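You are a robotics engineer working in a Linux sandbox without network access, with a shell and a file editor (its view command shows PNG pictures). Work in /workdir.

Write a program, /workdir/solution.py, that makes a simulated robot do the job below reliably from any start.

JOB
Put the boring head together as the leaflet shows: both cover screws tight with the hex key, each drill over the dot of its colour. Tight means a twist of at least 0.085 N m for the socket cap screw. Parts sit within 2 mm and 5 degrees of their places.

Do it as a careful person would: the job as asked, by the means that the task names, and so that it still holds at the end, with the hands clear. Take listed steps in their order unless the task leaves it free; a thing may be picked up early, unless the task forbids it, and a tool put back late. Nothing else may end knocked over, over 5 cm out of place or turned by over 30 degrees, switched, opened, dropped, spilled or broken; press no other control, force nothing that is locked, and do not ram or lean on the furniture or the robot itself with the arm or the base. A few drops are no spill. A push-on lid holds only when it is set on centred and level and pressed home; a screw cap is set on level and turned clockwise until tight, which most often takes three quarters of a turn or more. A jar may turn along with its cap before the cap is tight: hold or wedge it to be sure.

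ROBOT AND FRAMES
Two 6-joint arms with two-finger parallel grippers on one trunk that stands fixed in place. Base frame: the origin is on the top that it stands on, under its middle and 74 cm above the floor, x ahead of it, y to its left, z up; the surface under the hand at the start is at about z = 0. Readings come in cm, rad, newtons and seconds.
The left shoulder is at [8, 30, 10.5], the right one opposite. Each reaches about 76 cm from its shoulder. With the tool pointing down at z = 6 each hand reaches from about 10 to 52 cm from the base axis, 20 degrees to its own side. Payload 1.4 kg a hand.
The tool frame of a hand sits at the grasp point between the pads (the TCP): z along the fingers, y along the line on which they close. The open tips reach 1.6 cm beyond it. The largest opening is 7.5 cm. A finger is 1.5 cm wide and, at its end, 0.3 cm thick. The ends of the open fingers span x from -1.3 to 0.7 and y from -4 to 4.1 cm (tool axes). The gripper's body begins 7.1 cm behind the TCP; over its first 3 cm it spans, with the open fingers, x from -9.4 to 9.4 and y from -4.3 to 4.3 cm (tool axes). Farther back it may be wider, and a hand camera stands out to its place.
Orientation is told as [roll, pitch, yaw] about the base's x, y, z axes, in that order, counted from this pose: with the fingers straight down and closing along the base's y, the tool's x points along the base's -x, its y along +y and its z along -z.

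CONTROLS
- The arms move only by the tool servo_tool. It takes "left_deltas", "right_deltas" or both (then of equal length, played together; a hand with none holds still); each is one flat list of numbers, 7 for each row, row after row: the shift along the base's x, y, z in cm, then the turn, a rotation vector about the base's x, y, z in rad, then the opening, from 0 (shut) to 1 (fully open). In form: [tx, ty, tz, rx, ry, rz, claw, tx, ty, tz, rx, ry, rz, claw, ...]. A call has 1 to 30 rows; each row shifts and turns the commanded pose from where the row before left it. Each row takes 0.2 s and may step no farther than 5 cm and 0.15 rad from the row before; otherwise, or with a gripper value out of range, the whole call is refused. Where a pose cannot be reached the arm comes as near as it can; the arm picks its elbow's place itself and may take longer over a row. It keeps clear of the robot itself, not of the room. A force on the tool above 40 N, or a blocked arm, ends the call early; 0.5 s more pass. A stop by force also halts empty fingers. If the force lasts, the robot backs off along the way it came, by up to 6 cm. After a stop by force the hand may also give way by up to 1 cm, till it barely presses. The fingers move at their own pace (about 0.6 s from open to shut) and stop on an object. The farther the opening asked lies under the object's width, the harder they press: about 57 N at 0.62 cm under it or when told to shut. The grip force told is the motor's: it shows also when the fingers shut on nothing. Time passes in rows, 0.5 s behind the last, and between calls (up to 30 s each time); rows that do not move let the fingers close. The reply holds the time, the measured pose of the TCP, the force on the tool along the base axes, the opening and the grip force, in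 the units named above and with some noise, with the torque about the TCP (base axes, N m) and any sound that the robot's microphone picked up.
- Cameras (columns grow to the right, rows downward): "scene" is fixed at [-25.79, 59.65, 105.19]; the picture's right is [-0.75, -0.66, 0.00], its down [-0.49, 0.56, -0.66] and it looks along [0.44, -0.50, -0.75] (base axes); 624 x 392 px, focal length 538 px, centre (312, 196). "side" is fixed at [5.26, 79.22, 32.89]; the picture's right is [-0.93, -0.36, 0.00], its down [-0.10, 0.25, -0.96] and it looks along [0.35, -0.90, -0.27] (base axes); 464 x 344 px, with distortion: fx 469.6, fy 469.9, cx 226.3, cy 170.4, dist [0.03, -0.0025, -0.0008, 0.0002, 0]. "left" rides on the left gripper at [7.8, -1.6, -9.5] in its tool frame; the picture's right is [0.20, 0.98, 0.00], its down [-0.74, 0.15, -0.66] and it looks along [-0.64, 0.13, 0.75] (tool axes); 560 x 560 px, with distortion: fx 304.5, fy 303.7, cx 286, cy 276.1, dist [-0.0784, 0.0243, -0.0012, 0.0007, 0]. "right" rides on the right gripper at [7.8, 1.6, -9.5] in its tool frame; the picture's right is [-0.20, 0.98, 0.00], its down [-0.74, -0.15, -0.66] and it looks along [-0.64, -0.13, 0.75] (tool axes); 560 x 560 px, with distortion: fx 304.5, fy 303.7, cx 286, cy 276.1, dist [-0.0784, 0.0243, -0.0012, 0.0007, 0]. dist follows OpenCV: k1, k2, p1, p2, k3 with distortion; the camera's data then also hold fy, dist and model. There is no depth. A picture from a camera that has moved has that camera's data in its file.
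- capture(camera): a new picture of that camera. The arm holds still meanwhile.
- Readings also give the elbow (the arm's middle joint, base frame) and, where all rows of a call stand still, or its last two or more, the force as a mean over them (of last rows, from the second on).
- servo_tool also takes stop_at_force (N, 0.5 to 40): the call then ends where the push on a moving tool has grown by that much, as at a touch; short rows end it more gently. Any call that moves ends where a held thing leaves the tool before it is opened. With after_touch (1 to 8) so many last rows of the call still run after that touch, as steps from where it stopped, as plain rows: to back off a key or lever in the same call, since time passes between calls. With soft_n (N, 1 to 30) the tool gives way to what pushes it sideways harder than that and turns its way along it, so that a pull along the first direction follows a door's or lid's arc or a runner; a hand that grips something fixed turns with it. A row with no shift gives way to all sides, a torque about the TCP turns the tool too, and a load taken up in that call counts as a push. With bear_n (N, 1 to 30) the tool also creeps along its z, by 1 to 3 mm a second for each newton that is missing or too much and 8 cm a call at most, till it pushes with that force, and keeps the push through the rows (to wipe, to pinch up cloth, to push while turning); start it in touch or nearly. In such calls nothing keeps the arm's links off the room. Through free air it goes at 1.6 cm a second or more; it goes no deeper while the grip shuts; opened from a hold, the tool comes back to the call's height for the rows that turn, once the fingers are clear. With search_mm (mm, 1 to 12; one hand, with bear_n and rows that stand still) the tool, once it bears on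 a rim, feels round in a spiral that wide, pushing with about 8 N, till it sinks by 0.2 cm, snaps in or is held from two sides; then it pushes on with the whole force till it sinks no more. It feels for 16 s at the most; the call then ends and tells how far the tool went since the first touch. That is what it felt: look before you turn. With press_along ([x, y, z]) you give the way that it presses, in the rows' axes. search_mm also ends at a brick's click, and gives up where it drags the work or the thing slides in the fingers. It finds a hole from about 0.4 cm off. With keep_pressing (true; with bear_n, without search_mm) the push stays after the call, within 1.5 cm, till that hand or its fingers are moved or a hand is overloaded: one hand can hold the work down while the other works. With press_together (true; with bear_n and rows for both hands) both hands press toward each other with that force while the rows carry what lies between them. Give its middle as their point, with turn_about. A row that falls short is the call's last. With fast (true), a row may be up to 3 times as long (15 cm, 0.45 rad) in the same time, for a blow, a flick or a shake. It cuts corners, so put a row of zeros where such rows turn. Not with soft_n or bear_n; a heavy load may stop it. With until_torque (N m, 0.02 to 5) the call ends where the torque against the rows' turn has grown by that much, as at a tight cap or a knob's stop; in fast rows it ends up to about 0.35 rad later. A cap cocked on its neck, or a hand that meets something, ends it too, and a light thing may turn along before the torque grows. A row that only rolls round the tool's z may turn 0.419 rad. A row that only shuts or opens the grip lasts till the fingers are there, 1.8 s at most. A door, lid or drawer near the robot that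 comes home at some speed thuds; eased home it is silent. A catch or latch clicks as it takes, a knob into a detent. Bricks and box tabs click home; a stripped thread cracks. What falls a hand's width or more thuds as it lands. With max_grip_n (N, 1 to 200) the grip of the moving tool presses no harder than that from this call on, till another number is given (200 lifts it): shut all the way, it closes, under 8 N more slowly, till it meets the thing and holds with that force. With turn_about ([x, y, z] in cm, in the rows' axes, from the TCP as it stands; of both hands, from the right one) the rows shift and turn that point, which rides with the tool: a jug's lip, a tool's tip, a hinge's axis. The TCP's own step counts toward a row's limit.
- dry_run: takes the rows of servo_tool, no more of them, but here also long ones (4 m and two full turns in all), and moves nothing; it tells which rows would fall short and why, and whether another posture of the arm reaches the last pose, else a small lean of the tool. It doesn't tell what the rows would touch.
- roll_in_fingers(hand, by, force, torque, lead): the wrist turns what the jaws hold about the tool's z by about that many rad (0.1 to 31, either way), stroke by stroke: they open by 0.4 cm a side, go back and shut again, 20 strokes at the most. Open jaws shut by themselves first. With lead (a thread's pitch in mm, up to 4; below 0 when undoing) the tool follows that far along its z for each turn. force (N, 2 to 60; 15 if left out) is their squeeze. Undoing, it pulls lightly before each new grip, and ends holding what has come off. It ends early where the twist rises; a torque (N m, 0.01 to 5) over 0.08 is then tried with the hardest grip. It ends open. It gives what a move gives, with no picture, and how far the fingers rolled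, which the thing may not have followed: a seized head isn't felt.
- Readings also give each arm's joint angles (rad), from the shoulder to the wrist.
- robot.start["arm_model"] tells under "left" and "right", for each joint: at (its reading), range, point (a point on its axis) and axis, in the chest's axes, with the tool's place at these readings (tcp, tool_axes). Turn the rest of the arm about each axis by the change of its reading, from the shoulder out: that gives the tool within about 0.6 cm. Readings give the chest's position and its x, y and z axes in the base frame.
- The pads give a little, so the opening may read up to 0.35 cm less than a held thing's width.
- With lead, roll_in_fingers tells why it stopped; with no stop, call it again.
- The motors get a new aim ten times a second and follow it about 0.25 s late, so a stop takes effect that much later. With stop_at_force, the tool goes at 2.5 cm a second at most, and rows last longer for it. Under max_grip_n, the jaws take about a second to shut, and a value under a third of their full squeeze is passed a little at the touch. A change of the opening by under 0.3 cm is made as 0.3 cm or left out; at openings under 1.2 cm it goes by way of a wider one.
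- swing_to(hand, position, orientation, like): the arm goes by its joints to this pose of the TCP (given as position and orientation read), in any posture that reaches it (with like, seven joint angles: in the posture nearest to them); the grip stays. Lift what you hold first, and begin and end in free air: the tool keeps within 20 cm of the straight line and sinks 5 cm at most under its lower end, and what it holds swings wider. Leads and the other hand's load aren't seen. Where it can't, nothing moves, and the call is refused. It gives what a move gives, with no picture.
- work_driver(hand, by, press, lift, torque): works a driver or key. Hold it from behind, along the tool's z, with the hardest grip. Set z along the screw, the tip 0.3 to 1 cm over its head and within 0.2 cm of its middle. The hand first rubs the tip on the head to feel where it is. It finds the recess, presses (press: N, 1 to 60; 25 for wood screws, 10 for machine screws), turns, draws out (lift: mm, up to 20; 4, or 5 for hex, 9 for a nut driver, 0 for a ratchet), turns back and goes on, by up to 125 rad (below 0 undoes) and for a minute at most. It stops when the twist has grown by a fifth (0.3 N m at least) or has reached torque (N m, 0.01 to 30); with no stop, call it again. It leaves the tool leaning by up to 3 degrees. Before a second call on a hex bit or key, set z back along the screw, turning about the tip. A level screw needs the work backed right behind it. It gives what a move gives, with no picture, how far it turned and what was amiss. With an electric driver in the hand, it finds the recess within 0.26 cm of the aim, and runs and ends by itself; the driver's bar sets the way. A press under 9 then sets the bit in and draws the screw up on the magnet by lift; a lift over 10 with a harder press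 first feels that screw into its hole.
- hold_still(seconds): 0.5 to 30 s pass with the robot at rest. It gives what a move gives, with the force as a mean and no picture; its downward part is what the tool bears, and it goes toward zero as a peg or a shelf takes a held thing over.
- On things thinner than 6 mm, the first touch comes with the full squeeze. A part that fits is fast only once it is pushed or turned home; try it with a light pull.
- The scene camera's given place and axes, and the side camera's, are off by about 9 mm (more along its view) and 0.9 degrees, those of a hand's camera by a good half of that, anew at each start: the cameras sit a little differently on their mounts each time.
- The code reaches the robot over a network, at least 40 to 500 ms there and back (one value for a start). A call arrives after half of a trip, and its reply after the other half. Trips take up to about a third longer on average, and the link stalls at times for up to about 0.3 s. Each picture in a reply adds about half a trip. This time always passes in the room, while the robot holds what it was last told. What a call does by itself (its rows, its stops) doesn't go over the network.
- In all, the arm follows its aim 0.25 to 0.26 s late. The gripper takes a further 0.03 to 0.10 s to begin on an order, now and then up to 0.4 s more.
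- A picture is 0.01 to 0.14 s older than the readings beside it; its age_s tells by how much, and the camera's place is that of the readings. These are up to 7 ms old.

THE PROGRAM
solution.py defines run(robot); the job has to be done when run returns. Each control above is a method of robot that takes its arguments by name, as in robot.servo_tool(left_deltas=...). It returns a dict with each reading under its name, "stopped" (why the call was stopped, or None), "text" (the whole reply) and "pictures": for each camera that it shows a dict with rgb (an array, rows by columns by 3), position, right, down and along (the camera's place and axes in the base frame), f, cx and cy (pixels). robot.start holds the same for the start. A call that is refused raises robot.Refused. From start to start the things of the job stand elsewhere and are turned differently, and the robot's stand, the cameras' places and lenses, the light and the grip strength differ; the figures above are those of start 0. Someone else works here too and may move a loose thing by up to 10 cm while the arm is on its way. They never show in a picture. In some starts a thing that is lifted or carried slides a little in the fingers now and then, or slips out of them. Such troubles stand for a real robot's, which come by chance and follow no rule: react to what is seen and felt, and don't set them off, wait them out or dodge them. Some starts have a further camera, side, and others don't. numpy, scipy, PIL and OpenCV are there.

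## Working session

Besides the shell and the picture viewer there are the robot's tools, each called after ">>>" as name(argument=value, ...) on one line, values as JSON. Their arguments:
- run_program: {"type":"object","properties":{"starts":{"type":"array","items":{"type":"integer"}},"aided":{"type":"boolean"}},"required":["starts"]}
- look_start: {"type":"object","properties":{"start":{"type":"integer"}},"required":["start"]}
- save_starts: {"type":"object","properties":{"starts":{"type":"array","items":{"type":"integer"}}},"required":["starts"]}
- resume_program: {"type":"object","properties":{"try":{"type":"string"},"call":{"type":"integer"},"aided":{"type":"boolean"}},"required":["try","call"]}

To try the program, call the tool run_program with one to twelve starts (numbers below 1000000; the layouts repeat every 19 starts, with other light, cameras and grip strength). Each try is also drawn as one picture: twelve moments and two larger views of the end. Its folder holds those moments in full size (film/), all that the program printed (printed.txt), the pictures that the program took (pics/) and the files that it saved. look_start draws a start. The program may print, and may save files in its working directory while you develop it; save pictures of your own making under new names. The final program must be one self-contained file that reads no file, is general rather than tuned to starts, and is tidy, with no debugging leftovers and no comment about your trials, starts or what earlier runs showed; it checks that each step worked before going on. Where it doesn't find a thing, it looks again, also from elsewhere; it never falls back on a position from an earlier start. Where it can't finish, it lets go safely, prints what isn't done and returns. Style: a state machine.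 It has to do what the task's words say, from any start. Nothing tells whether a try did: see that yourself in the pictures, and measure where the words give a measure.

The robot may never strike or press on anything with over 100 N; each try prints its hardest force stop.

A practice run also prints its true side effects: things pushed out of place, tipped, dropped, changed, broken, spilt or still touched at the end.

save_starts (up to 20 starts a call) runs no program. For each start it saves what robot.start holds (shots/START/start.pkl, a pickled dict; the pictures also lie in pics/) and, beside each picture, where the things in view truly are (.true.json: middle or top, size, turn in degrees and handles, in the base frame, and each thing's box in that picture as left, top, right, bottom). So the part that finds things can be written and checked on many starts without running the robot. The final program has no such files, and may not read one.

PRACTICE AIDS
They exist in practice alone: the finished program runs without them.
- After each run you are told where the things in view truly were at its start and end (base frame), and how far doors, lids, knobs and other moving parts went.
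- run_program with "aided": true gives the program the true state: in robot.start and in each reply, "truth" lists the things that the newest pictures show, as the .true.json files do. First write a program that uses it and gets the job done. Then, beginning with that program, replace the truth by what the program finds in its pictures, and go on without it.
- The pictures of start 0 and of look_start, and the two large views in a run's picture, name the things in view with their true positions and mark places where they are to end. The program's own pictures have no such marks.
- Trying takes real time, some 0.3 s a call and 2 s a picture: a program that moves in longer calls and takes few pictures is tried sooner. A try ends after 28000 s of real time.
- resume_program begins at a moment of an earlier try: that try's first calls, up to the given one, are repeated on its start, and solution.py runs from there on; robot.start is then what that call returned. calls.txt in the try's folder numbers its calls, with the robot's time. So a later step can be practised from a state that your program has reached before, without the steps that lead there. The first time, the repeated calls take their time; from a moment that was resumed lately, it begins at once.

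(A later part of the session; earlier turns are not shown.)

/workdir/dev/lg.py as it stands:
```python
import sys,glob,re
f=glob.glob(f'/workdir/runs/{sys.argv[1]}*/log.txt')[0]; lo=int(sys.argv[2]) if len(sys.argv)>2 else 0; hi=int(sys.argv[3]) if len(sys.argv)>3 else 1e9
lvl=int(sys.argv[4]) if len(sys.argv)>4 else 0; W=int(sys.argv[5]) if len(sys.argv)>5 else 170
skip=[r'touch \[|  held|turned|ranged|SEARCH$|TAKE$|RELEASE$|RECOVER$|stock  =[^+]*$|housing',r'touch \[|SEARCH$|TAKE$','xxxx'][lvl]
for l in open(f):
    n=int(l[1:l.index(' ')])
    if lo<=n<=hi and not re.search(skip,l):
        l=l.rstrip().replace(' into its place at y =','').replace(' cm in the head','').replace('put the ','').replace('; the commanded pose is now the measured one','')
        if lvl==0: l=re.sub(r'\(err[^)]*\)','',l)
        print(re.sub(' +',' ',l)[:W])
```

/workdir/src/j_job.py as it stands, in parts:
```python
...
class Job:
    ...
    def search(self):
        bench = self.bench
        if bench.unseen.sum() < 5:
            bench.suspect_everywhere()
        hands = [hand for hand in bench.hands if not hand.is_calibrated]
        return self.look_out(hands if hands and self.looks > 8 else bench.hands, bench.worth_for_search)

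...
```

View /workdir/v/a.png

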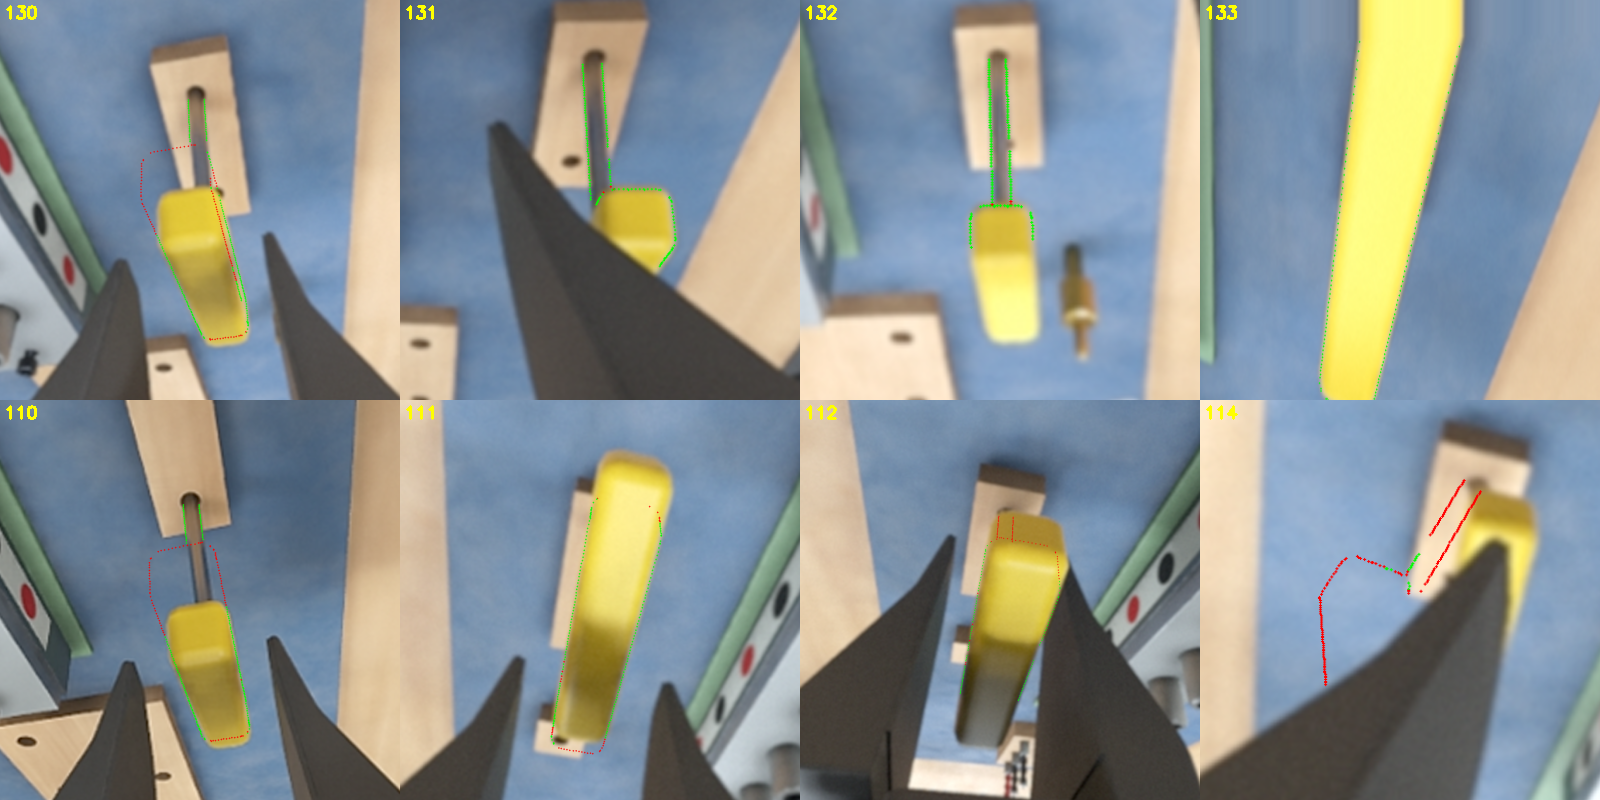

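```bash
cd /workdir/dev; python lg.py 030_start51 0 700 0 200 | grep -v "p[0-9] \|p1[0-5] " | head -60
```

```text
#60 p16 106s !! servo_tool None ["left hand out of reach, approached as far as the arm can: row 1 (row 1: the arm would meet the robot's body; short by 0.6 cm and 0.017 rad)"]
#62 p16 109s !! servo_tool None ["left hand out of reach, approached as far as the arm can: row 1 (row 1: the arm would meet the robot's body; short by 0.3 cm and 0.0 rad)"]
#74 p20 124s look left no kit fit s0.83 n576
#83 p21 137s PLAN spindle -1.6 | spindle[ 7.9 18.8 3.5]t1 l g3.9 lean-7 c0.1 @[0.00 -1.60 2.08] t0.0 h0
#103 p27 166s look left no kit fit s0.82 n324
#125 p29 195s PLAN spindle 1.6 | spindle[-12.3 27. 3.5]t0 l g3.9 lean0 c0.1 @[0.00 1.60 2.08] t0.0 h0
#129 p30 204s stock -spindle[-12.3 27. 3.5]t0
#129 p30 204s TROUBLE take the spindle is not as it was
#131 p31 206s stock +spindle[-8.8 31. 2.4]t102
#131 p31 206s PLAN spindle 1.6 | spindle[ 8.4 30.4 3.5]t1 l g3.9 lean-7 c0.1 @[0.00 1.60 2.08] t0.0 h0
#143 p34 222s TROUBLE take the spindle is not as it should be in the left hand
#144 p34 224s !! servo_tool stopped in row 1 (left hand): the held thing left the tool []
#144 p34 224s TROUBLE recover the spindle slipped out of the left hand
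#147 p35 227s stock +spindle[ 8.6 30.6 3.5]t0
#147 p35 227s PLAN spindle 1.6 | spindle[ 8.6 30.6 3.5]t0 l g3.9 lean0 c0.4 @[0.00 1.60 2.08] t0.0 h0
#172 p41 266s PLAN spindle 4.8 | spindle[-8.8 31. 2.4]t102 l g3.9 lean75 c1.5 @[-9.00 14.32 1.30] t44.7 h-90 > l g3.9 lean-30 c0.4 @[0.00 4.80 2.08] t0.0 h0
#191 p47 310s PLAN spindle 4.8 | spindle[-9. 12.2 3.1]t44 l g3.9 lean-30 c0.4 @[0.00 4.80 2.08] t0.0 h0
#211 p53 344s look left no kit fit s0.76 n991
#226 p55 364s stock +black drill[ 8.2 -3.3 1.4]t92(FALSE?) +black drill[8.6 2.1 1.4]t92(FALSE?) =spindle[-0. 4.8 4.7]t1*
#226 p55 364s PLAN spindle 8.0 | spindle[ 4.7 43.2 1.5]t103 l g3.9 lean-98 c1.4 @[-14.29 -11.21 1.30] t44.7 h-45 > l g3.9 lean-45 c0.6 @[0.00 8.00 2.08] t0.0 h0
#245 p61 402s PLAN spindle 8.0 | spindle[-13.1 -12.7 3.1]t43 l g3.9 lean-45 c0.6 @[0.00 8.00 2.08] t0.0 h0
#268 p67 434s look left no kit fit s0.76 n673
#286 p69 457s look left no kit fit s0.77 n680
#304 p71 482s PLAN cover 0.0 | cover[10.8 -0. 2.2]t0 l g0.45 lean-7 c1.5 @[0.00 0.00 4.10] t0.0 h0
#324 p77 510s look left no kit fit s0.00 n0
#343 p79 534s look left no kit fit s0.00 n0
#363 p81 560s look left no kit fit s0.86 n5
#383 p83 585s look left no kit fit s0.00 n0
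#395 p84 601s TROUBLE insert the cover does not go in
#397 p85 603s stock -black drill[ 8.4 -3.1 1.4]t92 -black drill[8.6 2.1 1.4]t92
#397 p85 603s PLAN cover 0.0 | held cover l g0.45 lean-6 c0.1 @[-0.22 -0.06 4.10] t0.0 h0
#406 p88 613s look left no kit fit s0.00 n0
#424 p90 636s look left no kit fit s0.86 n8
#441 p92 658s look left no kit fit s0.00 n0
#460 p94 682s look left no kit fit s0.00 n0
#472 p95 699s TROUBLE insert the cover does not go in
#474 p96 700s PLAN cover 0.0 | held cover l g0.45 lean-4 c0.2 @[10.80 0.00 1.80] t0.0 h0
#483 p99 713s PLAN cover 0.0 | cover[10.9 0.1 2.3]t0 l g0.45 lean-7 c0.3 @[-0.07 -0.03 4.10] t0.0 h0
#504 p105 740s look left no kit fit s0.00 n0
#522 p107 763s look left no kit fit s0.00 n0
#540 p109 788s PLAN screw -11.2 | screw[ 11.9 -20.5 1.3]t80 l g1.7 lean45 c3.8 @[0.08 -11.19 4.00] t0.0 h0
#552 p112 815s PLAN screw -11.2 | held screw l g1.7 lean44 c1.4 @[-12.31 -13.19 1.16] t80.2 h135 > r g1.7 lean-60 c3.0 @[0.08 -11.19 4.00] t0.0 h0
#561 p115 832s PLAN screw -11.2 | screw[-12.8 -13. 1.3]t80 r g1.7 lean-60 c3.0 @[0.08 -11.19 4.00] t0.0 h0
#586 p121 887s PLAN screw 11.2 | screw[-13. 9. 1.3]t80 l g1.7 lean45 c3.3 @[0.06 11.16 4.00] t0.0 h-0
#590 p121 906s !! servo_tool None ["left hand out of reach, approached as far as the arm can: row 1 (row 1: the arm would meet the robot's body; short by 1.4 cm and 0.035 rad)"]
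#592 p122 909s !! servo_tool None ["left hand out of reach, approached as far as the arm can: row 1 (row 1: the arm would meet the robot's body; short by 1.8 cm and 0.035 rad)"]
#593 p122 910s !! servo_tool None ["left hand out of reach, approached as far as the arm can: row 1 (row 1: the arm would meet the robot's body; short by 1.5 cm and 0.035 rad)"]
#594 p122 911s !! servo_tool None ["left hand out of reach, approached as far as the arm can: row 1 (row 1: the arm would meet the robot's body; short by 1.5 cm and 0.0 rad)"]
#596 p123 914s !! servo_tool None ["left hand out of reach, approached as far as the arm can: row 1 (row 1: the arm would meet the robot's body; short by 1.9 cm and 0.017 rad)"]
#597 p123 915s !! servo_tool None ["left hand out of reach, approached as far as the arm can: row 1 (row 1: the arm would meet the robot's body; short by 1.7 cm and 0.017 rad)"]
#598 p123 916s !! servo_tool None ["left hand out of reach, approached as far as the arm can: row 1 (row 1: the arm would meet the robot's body; short by 1.7 cm and 0.017 rad)"]
#600 p123 919s TROUBLE take the fingers closed to 0.00 cm on the screw
#602 p124 920s stock +screw[-13. 9. 1.3]t80
#602 p124 920s PLAN screw 11.2 | screw[-13. 9. 1.3]t80 l g1.7 lean45 c3.2 @[0.14 11.27 4.00] t0.0 h0
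#606 p125 932s !! servo_tool None ["left hand out of reach, approached as far as the arm can: row 1 (row 1: the arm would meet the robot's body; short by 0.7 cm and 0.0 rad)"]
#607 p125 933s !! servo_tool None ["left hand out of reach, approached as far as the arm can: row 1 (row 1: the arm would meet the robot's body; short by 1.1 cm and 0.0 rad)"]
#608 p125 934s !! servo_tool None ["left hand out of reach, approached as far as the arm can: row 1 (row 1: the arm would meet the robot's body; short by 1.4 cm and 0.0 rad)"]
#610 p126 936s !! servo_tool None ["left hand out of reach, approached as far as the arm can: row 1 (row 1: the arm would meet the robot's body; short by 1.8 cm and 0.0 rad)"]
#611 p126 938s !! servo_tool None ["left hand out of reach, approached as far as the arm can: row 1 (row 1: the arm would meet the robot's body; short by 1.6 cm and 0.0 rad)"]
#612 p126 939s !! servo_tool None ["left hand out of reach, approached as far as the arm can: row 1 (row 1: the arm would meet the robot's body; short by 1.5 cm and 0.0 rad)"]
```

```bash
cd /workdir/dev; grep -h "housing" ../runs/030_start51/log.txt | cut -c1-80 | head -30; python lg.py 030_start51 304 350 2 190
```

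```text
#314 p74 498s   housing [-0.22 -0.06] -0.78 []
#483 p99 713s   housing [-0.07 -0.03] -0.21 []
#540 p109 788s   housing [0.12 0.01] -0.19 cover [0.1 0. ]
#567 p116 859s   housing [ 0.04 -0.03] -0.11 cover [0.1 0. ]
#591 p122 906s   housing [0.19 0.07] 0.27 cover [0.2 0.1]
#304 p71 482s stock =spindle[-0. 8. 4.7]t1*(err [-0.13 0.01 0. ] true t0)
#304 p71 482s PLAN cover 0.0 | cover[10.8 -0. 2.2]t0 l g0.45 lean-7 c1.5 @[0.00 0.00 4.10] t0.0 h0
#304 p71 482s TAKE
#314 p74 498s housing [-0.22 -0.06] -0.78 []
#314 p74 498s held True firm s0.70 n311 slid s0.81 [-0.03 0.01 -0.33] [-0.2 0. -0.4] [10.54 -0.31 5.32] t0.4 h-8 (err [-0.26 -0.21 -0.08] true t0)
#317 p75 502s held True firm s0.82 n325 slid s0.82 [-0. -0. -0.] [-0. 0. 0.] [-0.12 -0.02 8.05] t0.2 h16 (err [-0.01 -0.02 -0.05] true t0)
#319 p76 504s held True firm s0.82 n326 slid s0.82 [-0. 0. 0.] [-0. 0. -0.] [-0.21 -0.06 7.72] t0.1 h39 (err [-0.01 -0.06 0.02] true t0)
#321 p76 508s touch [-0.22 -0.06 6.82] [-0.16 -0.09 7.19] t0.6 h137 F[ 2.8 -3.4 7.5] T[ 0.06 0.01 -0.02] w5.37
#322 p76 509s touch [-0.22 -0.06 6.39] [-0.19 -0.10 7.12] t0.9 h150 F[ 1.6 -2.1 15.6] T[-0.12 -0.01 -0.04] w5.37
#323 p76 510s touch [-0.22 -0.06 6.92] [-0.15 -0.08 7.18] t0.8 h157 F[-5.8 3.4 1.8] T[-0.3 -0.1 -0.01] w5.37
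#324 p77 510s look left no kit fit s0.00 n0
#324 p77 510s held True firm s0.83 n304 slid s0.83 [-0. -0. -0.] [-0.1 0.1 0. ] [-0.15 -0.08 7.18] t0.9 h165 (err [ 0.05 0.03 -0.12] true t0)
#324 p77 510s ranged [-0. 0.01 0.01]
#327 p77 515s touch [-0.22 -0.06 6.81] [-0.28 -0.02 7.15] t0.2 h-152 F[ 1.9 -1.2 9.5] T[-0.07 -0.04 -0.02] w5.37
#328 p77 517s touch [-0.22 -0.06 6.35] [-0.28 0.01 7.08] t0.4 h178 F[ 1. 0. 17.] T[-0.08 -0.02 -0.01] w5.37
#329 p77 518s touch [-0.22 -0.06 6.88] [-0.25 0.00 7.20] t0.5 h176 F[-5.6 4. 1.6] T[-0.27 -0.12 0.03] w5.37
#331 p78 519s held True firm s0.83 n325 slid s0.83 [-0. 0. 0.01] [ 0. -0.4 0. ] [-0.28 -0.05 7.57] t0.3 h154 (err [ 0.02 -0.05 -0.03] true t0)
#332 p78 522s touch [-0.22 -0.06 6.77] [-0.28 -0.00 7.17] t0.4 h162 F[ 3.3 -2.9 11.4] T[ 0.13 -0.02 0.04] w5.37
#333 p78 523s touch [-0.22 -0.06 6.37] [-0.30 0.01 7.09] t0.7 h148 F[ 0.9 -2.2 16.1] T[ 0.02 -0.04 0. ] w5.37
#334 p78 524s touch [-0.22 -0.06 6.89] [-0.25 -0.03 7.16] t0.5 h154 F[-4.8 2.2 4.2] T[-0.19 -0.15 -0.03] w5.37
#336 p78 526s touch [-0.21 -0.13 6.77] [-0.25 -0.09 7.19] t0.3 h158 F[ 2.4 -2.3 9.6] T[ 0.09 0.01 -0.01] w5.37
#337 p78 528s touch [-0.21 -0.13 6.39] [-0.24 -0.07 7.07] t0.5 h155 F[-1.4 0.6 15.7] T[-0.09 -0.1 -0.07] w5.37
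#338 p78 529s touch [-0.21 -0.13 6.87] [-0.21 -0.09 7.16] t0.6 h152 F[-5.5 4.1 3.7] T[-0.33 -0.12 -0.06] w5.37
#340 p78 532s touch [-0.19 0.02 6.75] [-0.28 0.04 7.19] t0.0 h-121 F[ 1.8 -2.8 11.1] T[0.1 0.02 0.01] w5.37
#341 p78 533s touch [-0.19 0.02 6.39] [-0.30 0.06 7.08] t0.1 h127 F[ 0.9 -2.9 16.9] T[0.01 0. 0.01] w5.37
#342 p78 534s touch [-0.19 0.02 6.88] [-0.26 0.04 7.19] t0.0 h164 F[-6.6 3.8 1.5] T[-0.31 -0.14 0. ] w5.37
#343 p79 534s look left no kit fit s0.00 n0
#343 p79 534s held True firm s0.83 n318 slid s0.83 [-0. -0. -0.] [-0. -0.1 0.1] [-0.26 0.04 7.19] t0.2 h126 (err [ 0.03 -0.06 -0.11] true t0)
#343 p79 534s ranged [ 0. -0.02 -0.02]
#345 p79 538s touch [-0.3 -0.08 6.73] [-0.29 -0.03 7.17] t0.4 h146 F[ 3.1 -3.3 10.5] T[ 0.07 0.01 -0.03] w5.37
#346 p79 539s touch [-0.3 -0.08 6.37] [-0.29 0.01 7.09] t0.5 h152 F[ 1.5 -2.9 17.5] T[0.04 0. 0. ] w5.37
#347 p79 540s touch [-0.3 -0.08 6.89] [-0.27 0.00 7.17] t0.5 h151 F[-0.6 -0.1 5.3] T[-0.21 -0.07 0.04] w5.37
#349 p80 542s held True firm s0.82 n322 slid s0.82 [ 0.01 -0. -0.02] [ 0. -0. 0.] [-0.24 0.02 7.55] t0.2 h153 (err [-0.04 -0.08 -0.05] true t0)
```

```bash
cd /workdir/dev; cat > ins.py <<'E'
import sys,glob,re
for f in sorted(glob.glob(f'/workdir/runs/{sys.argv[1]}*/log.txt')):
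    out=[];kind=None;n=0
    for l in open(f):
        m=re.search(r'PLAN .*\| (held )?(red drill|black drill|index pin|spindle|cover|screw|key)',l)
        if m: kind=m[2].split()[-1][:3]; n=0
        if ' touch ' in l: n+=1
        if 'RELEASE' in l or 'TROUBLE insert' in l: out.append(f'{kind}{n}'+('!' if 'TROUBLE' in l else '')); n=0
    print(f.split('/')[-2][-2:],' '.join(out))
E
python ins.py 030; python ins.py 029; grep -c "meet the robot" ../runs/0{29,30}*/log.txt | grep -v ":0"
```

```text
51 spi4 spi6 spi16 spi4 spi1 spi10 spi1 spi23 cov43! cov41! cov1 cov26 scr1 scr4
52 spi15 spi10 spi9 spi16 spi4 spi9 cov17 scr4 scr1 scr4 key4 key4 dri5 dri5 dri5 dri13 dri5 dri5 pin6 key8
53 spi4 spi4 spi4 spi16 spi4 spi4 cov42! cov42! cov1 cov13 scr1 scr10 scr1 scr4 key4 key10 dri5 dri6 dri8 dri8 dri7 dri5 key7
54 spi4 spi4 spi16 spi10 spi7 spi4 cov8 scr1 scr4 dri1 scr1 scr3 key4 key10 dri5 dri5 dri5 dri8 dri5 dri8 pin11 key42
55 spi13 spi4 spi6 spi10 spi10 spi4 cov31 scr1 scr4 scr1 scr4 key3 key4 dri11 dri6 dri5 dri5 dri5 dri5 pin5 key6
56 spi4 spi4 spi4 spi13 spi4 spi1 spi4 cov19 scr1 scr5 scr1 scr4 key6
57 spi4 spi10 spi10 spi4 spi7 spi6 cov42 scr4 scr1 scr3 key4
58 spi7 spi4 spi6 spi4 spi7 spi1 spi15 cov32 scr4 scr1 scr4 key4 key7 dri12 dri6 dri6 dri5 dri5 dri5 pin12 key15
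59 spi4 spi4 spi4 spi7 spi4 spi1 spi4 cov7 scr3 scr1 scr3 key4 key7 dri5 dri5 dri9 dri8 dri8 dri8 pin4 key4 key6
38 spi8 spi4 spi6 spi21 spi10 spi15 cov7 scr4 scr4 key4 key24 dri9 dri11 dri5 dri5 dri5 dri5 pin12 key12
44 spi8 spi10 spi4 spi4 spi6 spi7 cov7 scr1 scr4 scr1 scr4 key45! key42! key46
45 spi10 spi4 spi4 spi16 spi6 spi1 spi4 cov7 scr4 scr1 scr6 key81! key9 dri19 dri9 dri14 dri38 dri5 dri5 pin31
46 spi8 spi4 spi15 spi15 spi27 spi15 cov7 scr4 scr1 scr4 key6 key38 dri9 dri5 dri8 dri5 dri5 dri5 pin8 key4 key4 key6
47 spi8 spi4 spi4 spi4 spi7
48 spi8 spi4 spi13 spi15 spi7 spi1 spi17 cov10 scr1 scr3 key7
49 spi8 spi30 spi4 spi10 spi23 spi1 spi4
50 spi8 spi4 spi10 spi16 spi16 spi4 cov7 scr4 scr1 scr4 key7 key4 dri10 dri5 dri5 dri5 dri5 dri5 pin9
../runs/030_start51/log.txt:16
```

```bash
cd /workdir; ls; wc -l src/*.py dev/*.py; cat solution.py
```

```text
dev
old
pics
runs
shots
solution.py
src
start0
v
   117 src/a_geometry.py
   123 src/b_arm.py
   360 src/c_vision.py
   324 src/d_things.py
   138 src/e_hand.py
   204 src/f_planning.py
   438 src/g_bench.py
   203 src/h_carrying.py
   143 src/i_key.py
   310 src/j_job.py
    39 dev/ba0.py
    24 dev/calib0.py
    20 dev/col.py
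    23 dev/core.py
     9 dev/crop.py
    76 dev/dims.py
    36 dev/dims2.py
    27 dev/dims3.py
    11 dev/dims4.py
    18 dev/e1.py
    40 dev/e2.py
    31 dev/e3.py
    85 dev/e4.py
     9 dev/ed.py
     8 dev/fake.py
    42 dev/fing.py
    15 dev/fr.py
    33 dev/grip0.py
   112 dev/harness.py
     9 dev/ins.py
    10 dev/k.py
    78 dev/kin.py
    15 dev/leaf.py
    10 dev/lg.py
    10 dev/mont.py
     7 dev/ov.py
    50 dev/plan0.py
    11 dev/rep.py
     5 dev/show.py
    10 dev/stats.py
    34 dev/stock.py
    18 dev/strip.py
    19 dev/t1.py
     9 dev/t2.py
    13 dev/t3.py
    17 dev/t4.py
    16 dev/t5.py
     9 dev/tr.py
    23 dev/walk.py
  3391 total
import sys; sys.path.insert(0,'/workdir/dev')
from e4 import *
def run(robot):
    Dev.limit=2600; launch(robot, lambda r: Job(r).run())
```

```bash
cd /workdir; cat src/a_*.py src/b_*.py
```

```text
import math
from dataclasses import dataclass, replace
from enum import Enum, auto
from functools import cache, cached_property
from typing import Callable

import cv2
import numpy as np
from scipy.spatial import ConvexHull
from scipy.spatial.transform import Rotation

# ---------------------------------------------------------------------------
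# Poses: 4 x 4 matrices or stacks of them, in cm and rad
# ---------------------------------------------------------------------------

UP = np.array([0.0, 0.0, 1.0])


def about(axis, a):
    a = np.asarray(a, float)
    i, j = (axis + 1) % 3, (axis + 2) % 3
    T = np.zeros(a.shape + (4, 4))
    T[..., axis, axis] = T[..., 3, 3] = 1
    T[..., i, i] = T[..., j, j] = np.cos(a)
    T[..., j, i], T[..., i, j] = np.sin(a), -np.sin(a)
    return T


def rx(a):
    return about(0, a)


def ry(a):
    return about(1, a)


def rz(a):
    return about(2, a)


def shift(x=0.0, y=0.0, z=0.0):
    T = rz(np.zeros(np.broadcast(x, y, z).shape))
    T[..., 0, 3], T[..., 1, 3], T[..., 2, 3] = x, y, z
    return T


def shift_by(vector):
    return shift(*np.moveaxis(np.asarray(vector, float), -1, 0))


def turn_by(vector):
    vector = np.array(vector, float)
    T = rz(np.zeros(vector.shape[:-1]))
    T[..., :3, :3] = Rotation.from_rotvec(vector.reshape(-1, 3)).as_matrix().reshape(vector.shape + (3,))
    return T


def rotvec(T):
    return Rotation.from_matrix(T[..., :3, :3].reshape(-1, 3, 3)).as_rotvec().reshape(T.shape[:-2] + (3,))


def inv(T):
    return np.linalg.inv(T)


def apply(T, points):
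    points = np.asarray(points, float)
    if points.ndim == 1:
        return T[..., :3, :3] @ points + T[..., :3, 3]
    return points @ np.swapaxes(T[..., :3, :3], -1, -2) + T[..., None, :3, 3]


def norm(v):
    return np.linalg.norm(v, axis=-1)


def unit(v):
    return v / (norm(v)[..., None] + 1e-12)


def angle(a, b):
    return np.arccos(np.clip((unit(a) * unit(b)).sum(-1), -1, 1))


def tilt_of(T):
    return float(angle(T[:3, 2], UP))


def heading_of(T):
    """The direction toward which the z axis of a pose is tilted."""
    return math.atan2(T[1, 2], T[0, 2])


def yaw_of(T):
    return math.atan2(T[1, 0], T[0, 0])


def turn_onto(a, b):
    """The smallest rotation that takes the direction a to the direction b."""
    return turn_by(unit(np.cross(a, b)) * angle(a, b))


def twisted(T, twist, pivot):
    """T shifted by twist[:3] and turned by twist[3:] about the point pivot."""
    return shift_by(pivot + twist[..., :3]) @ turn_by(twist[..., 3:]) @ shift_by(-pivot) @ T


def difference(A, B):
    """The twist about the origin of the pose B that takes it to the pose A."""
    return np.concatenate([A[..., :3, 3] - B[..., :3, 3], rotvec(A @ inv(B))], -1)


def spreads(shifts, turns, frame=np.eye(4)):
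    """Twists along and about the axes of a frame, as columns, each one standard deviation long."""
    return np.kron(np.eye(2), frame[:3, :3]) * np.r_[np.broadcast_to(shifts, 3), np.broadcast_to(turns, 3)]


# ---------------------------------------------------------------------------
# The arms: kinematics in the frame of the first joint, and their errors
# ---------------------------------------------------------------------------

SHOULDERS = {"left": shift(6.0, 30.0, 10.51), "right": shift(6.0, -30.0, 10.51)}
SHOULDER_OFFSET, UPPER_ARM, FOREARM, FOREARM_BEND, WRIST_LINK = 2.0, 26.4, 25.23, 0.24, 7.4
WRIST_IN_TOOL = np.array([-4.4, 0.0, -16.62])
JOINTS_LOW = np.array([-2.5, -1.536, 0.45, -1.536, -1.536, -2.059])
JOINTS_HIGH = np.array([2.5, 2.059, 3.054, 1.536, 1.536, 2.059])
DOWN = ry(math.pi)


def wrist_frame(q):
    upper = q[..., 1]
    fore = upper + q[..., 2] - FOREARM_BEND
    pitch = upper + q[..., 2] + q[..., 3] - math.pi
    out = SHOULDER_OFFSET + UPPER_ARM * np.sin(upper) + FOREARM * np.sin(fore) - WRIST_LINK * np.sin(pitch)
    up = UPPER_ARM * np.cos(upper) + FOREARM * np.cos(fore) - WRIST_LINK * np.cos(pitch)
    return rz(q[..., 0]) @ shift(out, 0, up) @ ry(pitch)


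def forward(q):
    return wrist_frame(q) @ rx(q[..., 4]) @ rz(q[..., 5]) @ DOWN @ shift_by(-WRIST_IN_TOOL)


def inverse(T):
    """The joint angles for tool poses. Out of reach, the elbow comes out straight, beyond its range."""
    wrist = apply(T, WRIST_IN_TOOL)
    azimuth = np.arctan2(wrist[..., 1], wrist[..., 0])
    M = rz(-azimuth) @ T @ DOWN
    pitch = np.arctan2(M[..., 0, 2], M[..., 2, 2])
    out = norm(wrist[..., :2]) - SHOULDER_OFFSET + WRIST_LINK * np.sin(pitch)
    up = wrist[..., 2] + WRIST_LINK * np.cos(pitch)
    elbow = np.arccos(np.clip((out ** 2 + up ** 2 - UPPER_ARM ** 2 - FOREARM ** 2) / (2 * UPPER_ARM * FOREARM), -1, 1))
    upper = np.arctan2(out, up) - np.arctan2(FOREARM * np.sin(elbow), UPPER_ARM + FOREARM * np.cos(elbow))
    elbow = elbow + FOREARM_BEND
    return np.stack([azimuth, upper, elbow, pitch + math.pi - upper - elbow,
                     -np.arcsin(np.clip(M[..., 1, 2], -1, 1)), np.arctan2(M[..., 1, 0], M[..., 1, 1])], -1)


def joint_margin(q):
    return np.minimum(q - JOINTS_LOW, JOINTS_HIGH - q).min(-1)


class Calibration:
    """Where a tool truly is in the kit's frame for the joint angles read, learnt from the pictures of its camera."""

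    BASE, TOOL, OFFSET, GAIN, SAG, PLAY = (slice(6 * k, 6 * k + 6) for k in range(6))
    SPREAD = np.r_[2.0, 2.0, 1.0, 0.02, 0.02, 0.03, [0.15] * 3, [0.01] * 3, 0.02, 0.03, 0.03, 0.05, 0.05, 0.05,
                   [0.012] * 6, [0.01] * 6, [0.002] * 6]
    MIDDLE = np.array([0.0, 0.5, 1.5, 0.9, 0.0, 0.0])
    UNEXPLAINED = 0.0012

    def __init__(self, shoulder, mount):
        self.shoulder, self.mount = shoulder, mount
        self.values, self.covariance = np.zeros(36), np.diag(self.SPREAD ** 2)
        self.sights = []
        self.last_joints, self.last_error = np.zeros(6), np.zeros(6)

    def joint_error(self, q, ways, values):
        """Offsets, gains, bending under the arm's weight, and play, which goes by the ways the joints last moved."""
        upper, fore, pitch = np.moveaxis(np.cumsum(q[..., 1:4], -1), -1, 0)
        levers = np.stack([np.sin(upper), np.sin(fore - FOREARM_BEND), np.sin(pitch)], -1)
        sag = values[..., self.SAG] * levers[..., [0, 1, 2, 1, 2, 2]]
        bends = np.stack([0 * sag[..., 0], sag[..., :3].sum(-1), sag[..., 3:5].sum(-1), sag[..., 5]] + [0 * sag[..., 0]] * 2, -1)
        return values[..., self.OFFSET] + values[..., self.GAIN] * (q - self.MIDDLE) + bends + values[..., self.PLAY] * ways

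    def local_error(self, q):
        return self.last_error * np.exp(-((q - self.last_joints) ** 2).sum(-1, keepdims=True) / 0.5 ** 2)

    def ends(self, values):
        base, tool = values[..., self.BASE], values[..., self.TOOL]
        return self.shoulder @ shift_by(base[..., :3]) @ turn_by(base[..., 3:]), shift_by(tool[..., :3]) @ turn_by(tool[..., 3:])

    def tool(self, q, ways=0.0):
        base, tip = self.ends(self.values)
        return base @ forward(q + self.joint_error(q, ways, self.values) + self.local_error(q)) @ tip

    def wrist(self, q):
        return self.ends(self.values)[0] @ wrist_frame(q + self.joint_error(q, 0.0, self.values))

    def joints(self, T, ways=0.0):
        """The joint angles to be read with the tool at T."""
        base, tip = self.ends(self.values)
        q = true = inverse(inv(base) @ T @ inv(tip))
        for _ in range(3):
            q = true - self.joint_error(q, ways, self.values) - self.local_error(q)
        return q

    def cameras(self, q, ways):
        """The camera poses for rows of joint angles, and their Jacobians by the values."""
        values = (self.values + np.vstack([np.zeros(36), np.eye(36) * 1e-4]))[:, None]
        base, tip = self.ends(values)
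        poses = base @ forward(q + self.joint_error(q, ways, values)) @ tip @ self.mount
        return poses[0], difference(poses[1:], poses[0]).transpose(1, 2, 0) / 1e-4

    def scatter(self, J):
        by_joints = J[..., self.OFFSET] * self.UNEXPLAINED
        return by_joints @ np.swapaxes(by_joints, -1, -2) + spreads(0.02, 0.0005) ** 2

    def uncertainty(self, q, ways):
        J = self.cameras(q[None], ways[None])[1][0]
        return J @ self.covariance @ J.T + self.scatter(J)

    def learn(self, q, ways, camera, covariance):
        self.sights.append((q, ways, camera, covariance))
        joints, ways, seen, noise = (np.array(column) for column in zip(*self.sights))
        for _ in range(3 if len(self.sights) < 5 else 2):
            poses, J = self.cameras(joints, ways)
            gaps = difference(seen, poses)
            weights = inv(noise + self.scatter(J))
            if len(self.sights) >= 5:
                weights /= np.maximum(1, np.einsum("ni,nij,nj->n", gaps, weights, gaps) / 15)[:, None, None]
            weighted = np.swapaxes(J, 1, 2) @ weights
            self.covariance = inv((weighted @ J).sum(0) + np.diag(self.SPREAD ** -2))
            step = self.covariance @ (np.einsum("nij,nj->i", weighted, gaps) - self.values / self.SPREAD ** 2)
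            self.values = self.values + step
        by_joints = J[-1][:, self.OFFSET]
        self.last_joints = q
        self.last_error = np.linalg.solve(by_joints.T @ inv(covariance) @ by_joints + np.eye(6) / 0.003 ** 2,
                                          by_joints.T @ inv(covariance) @ (gaps[-1] - J[-1] @ step))
```

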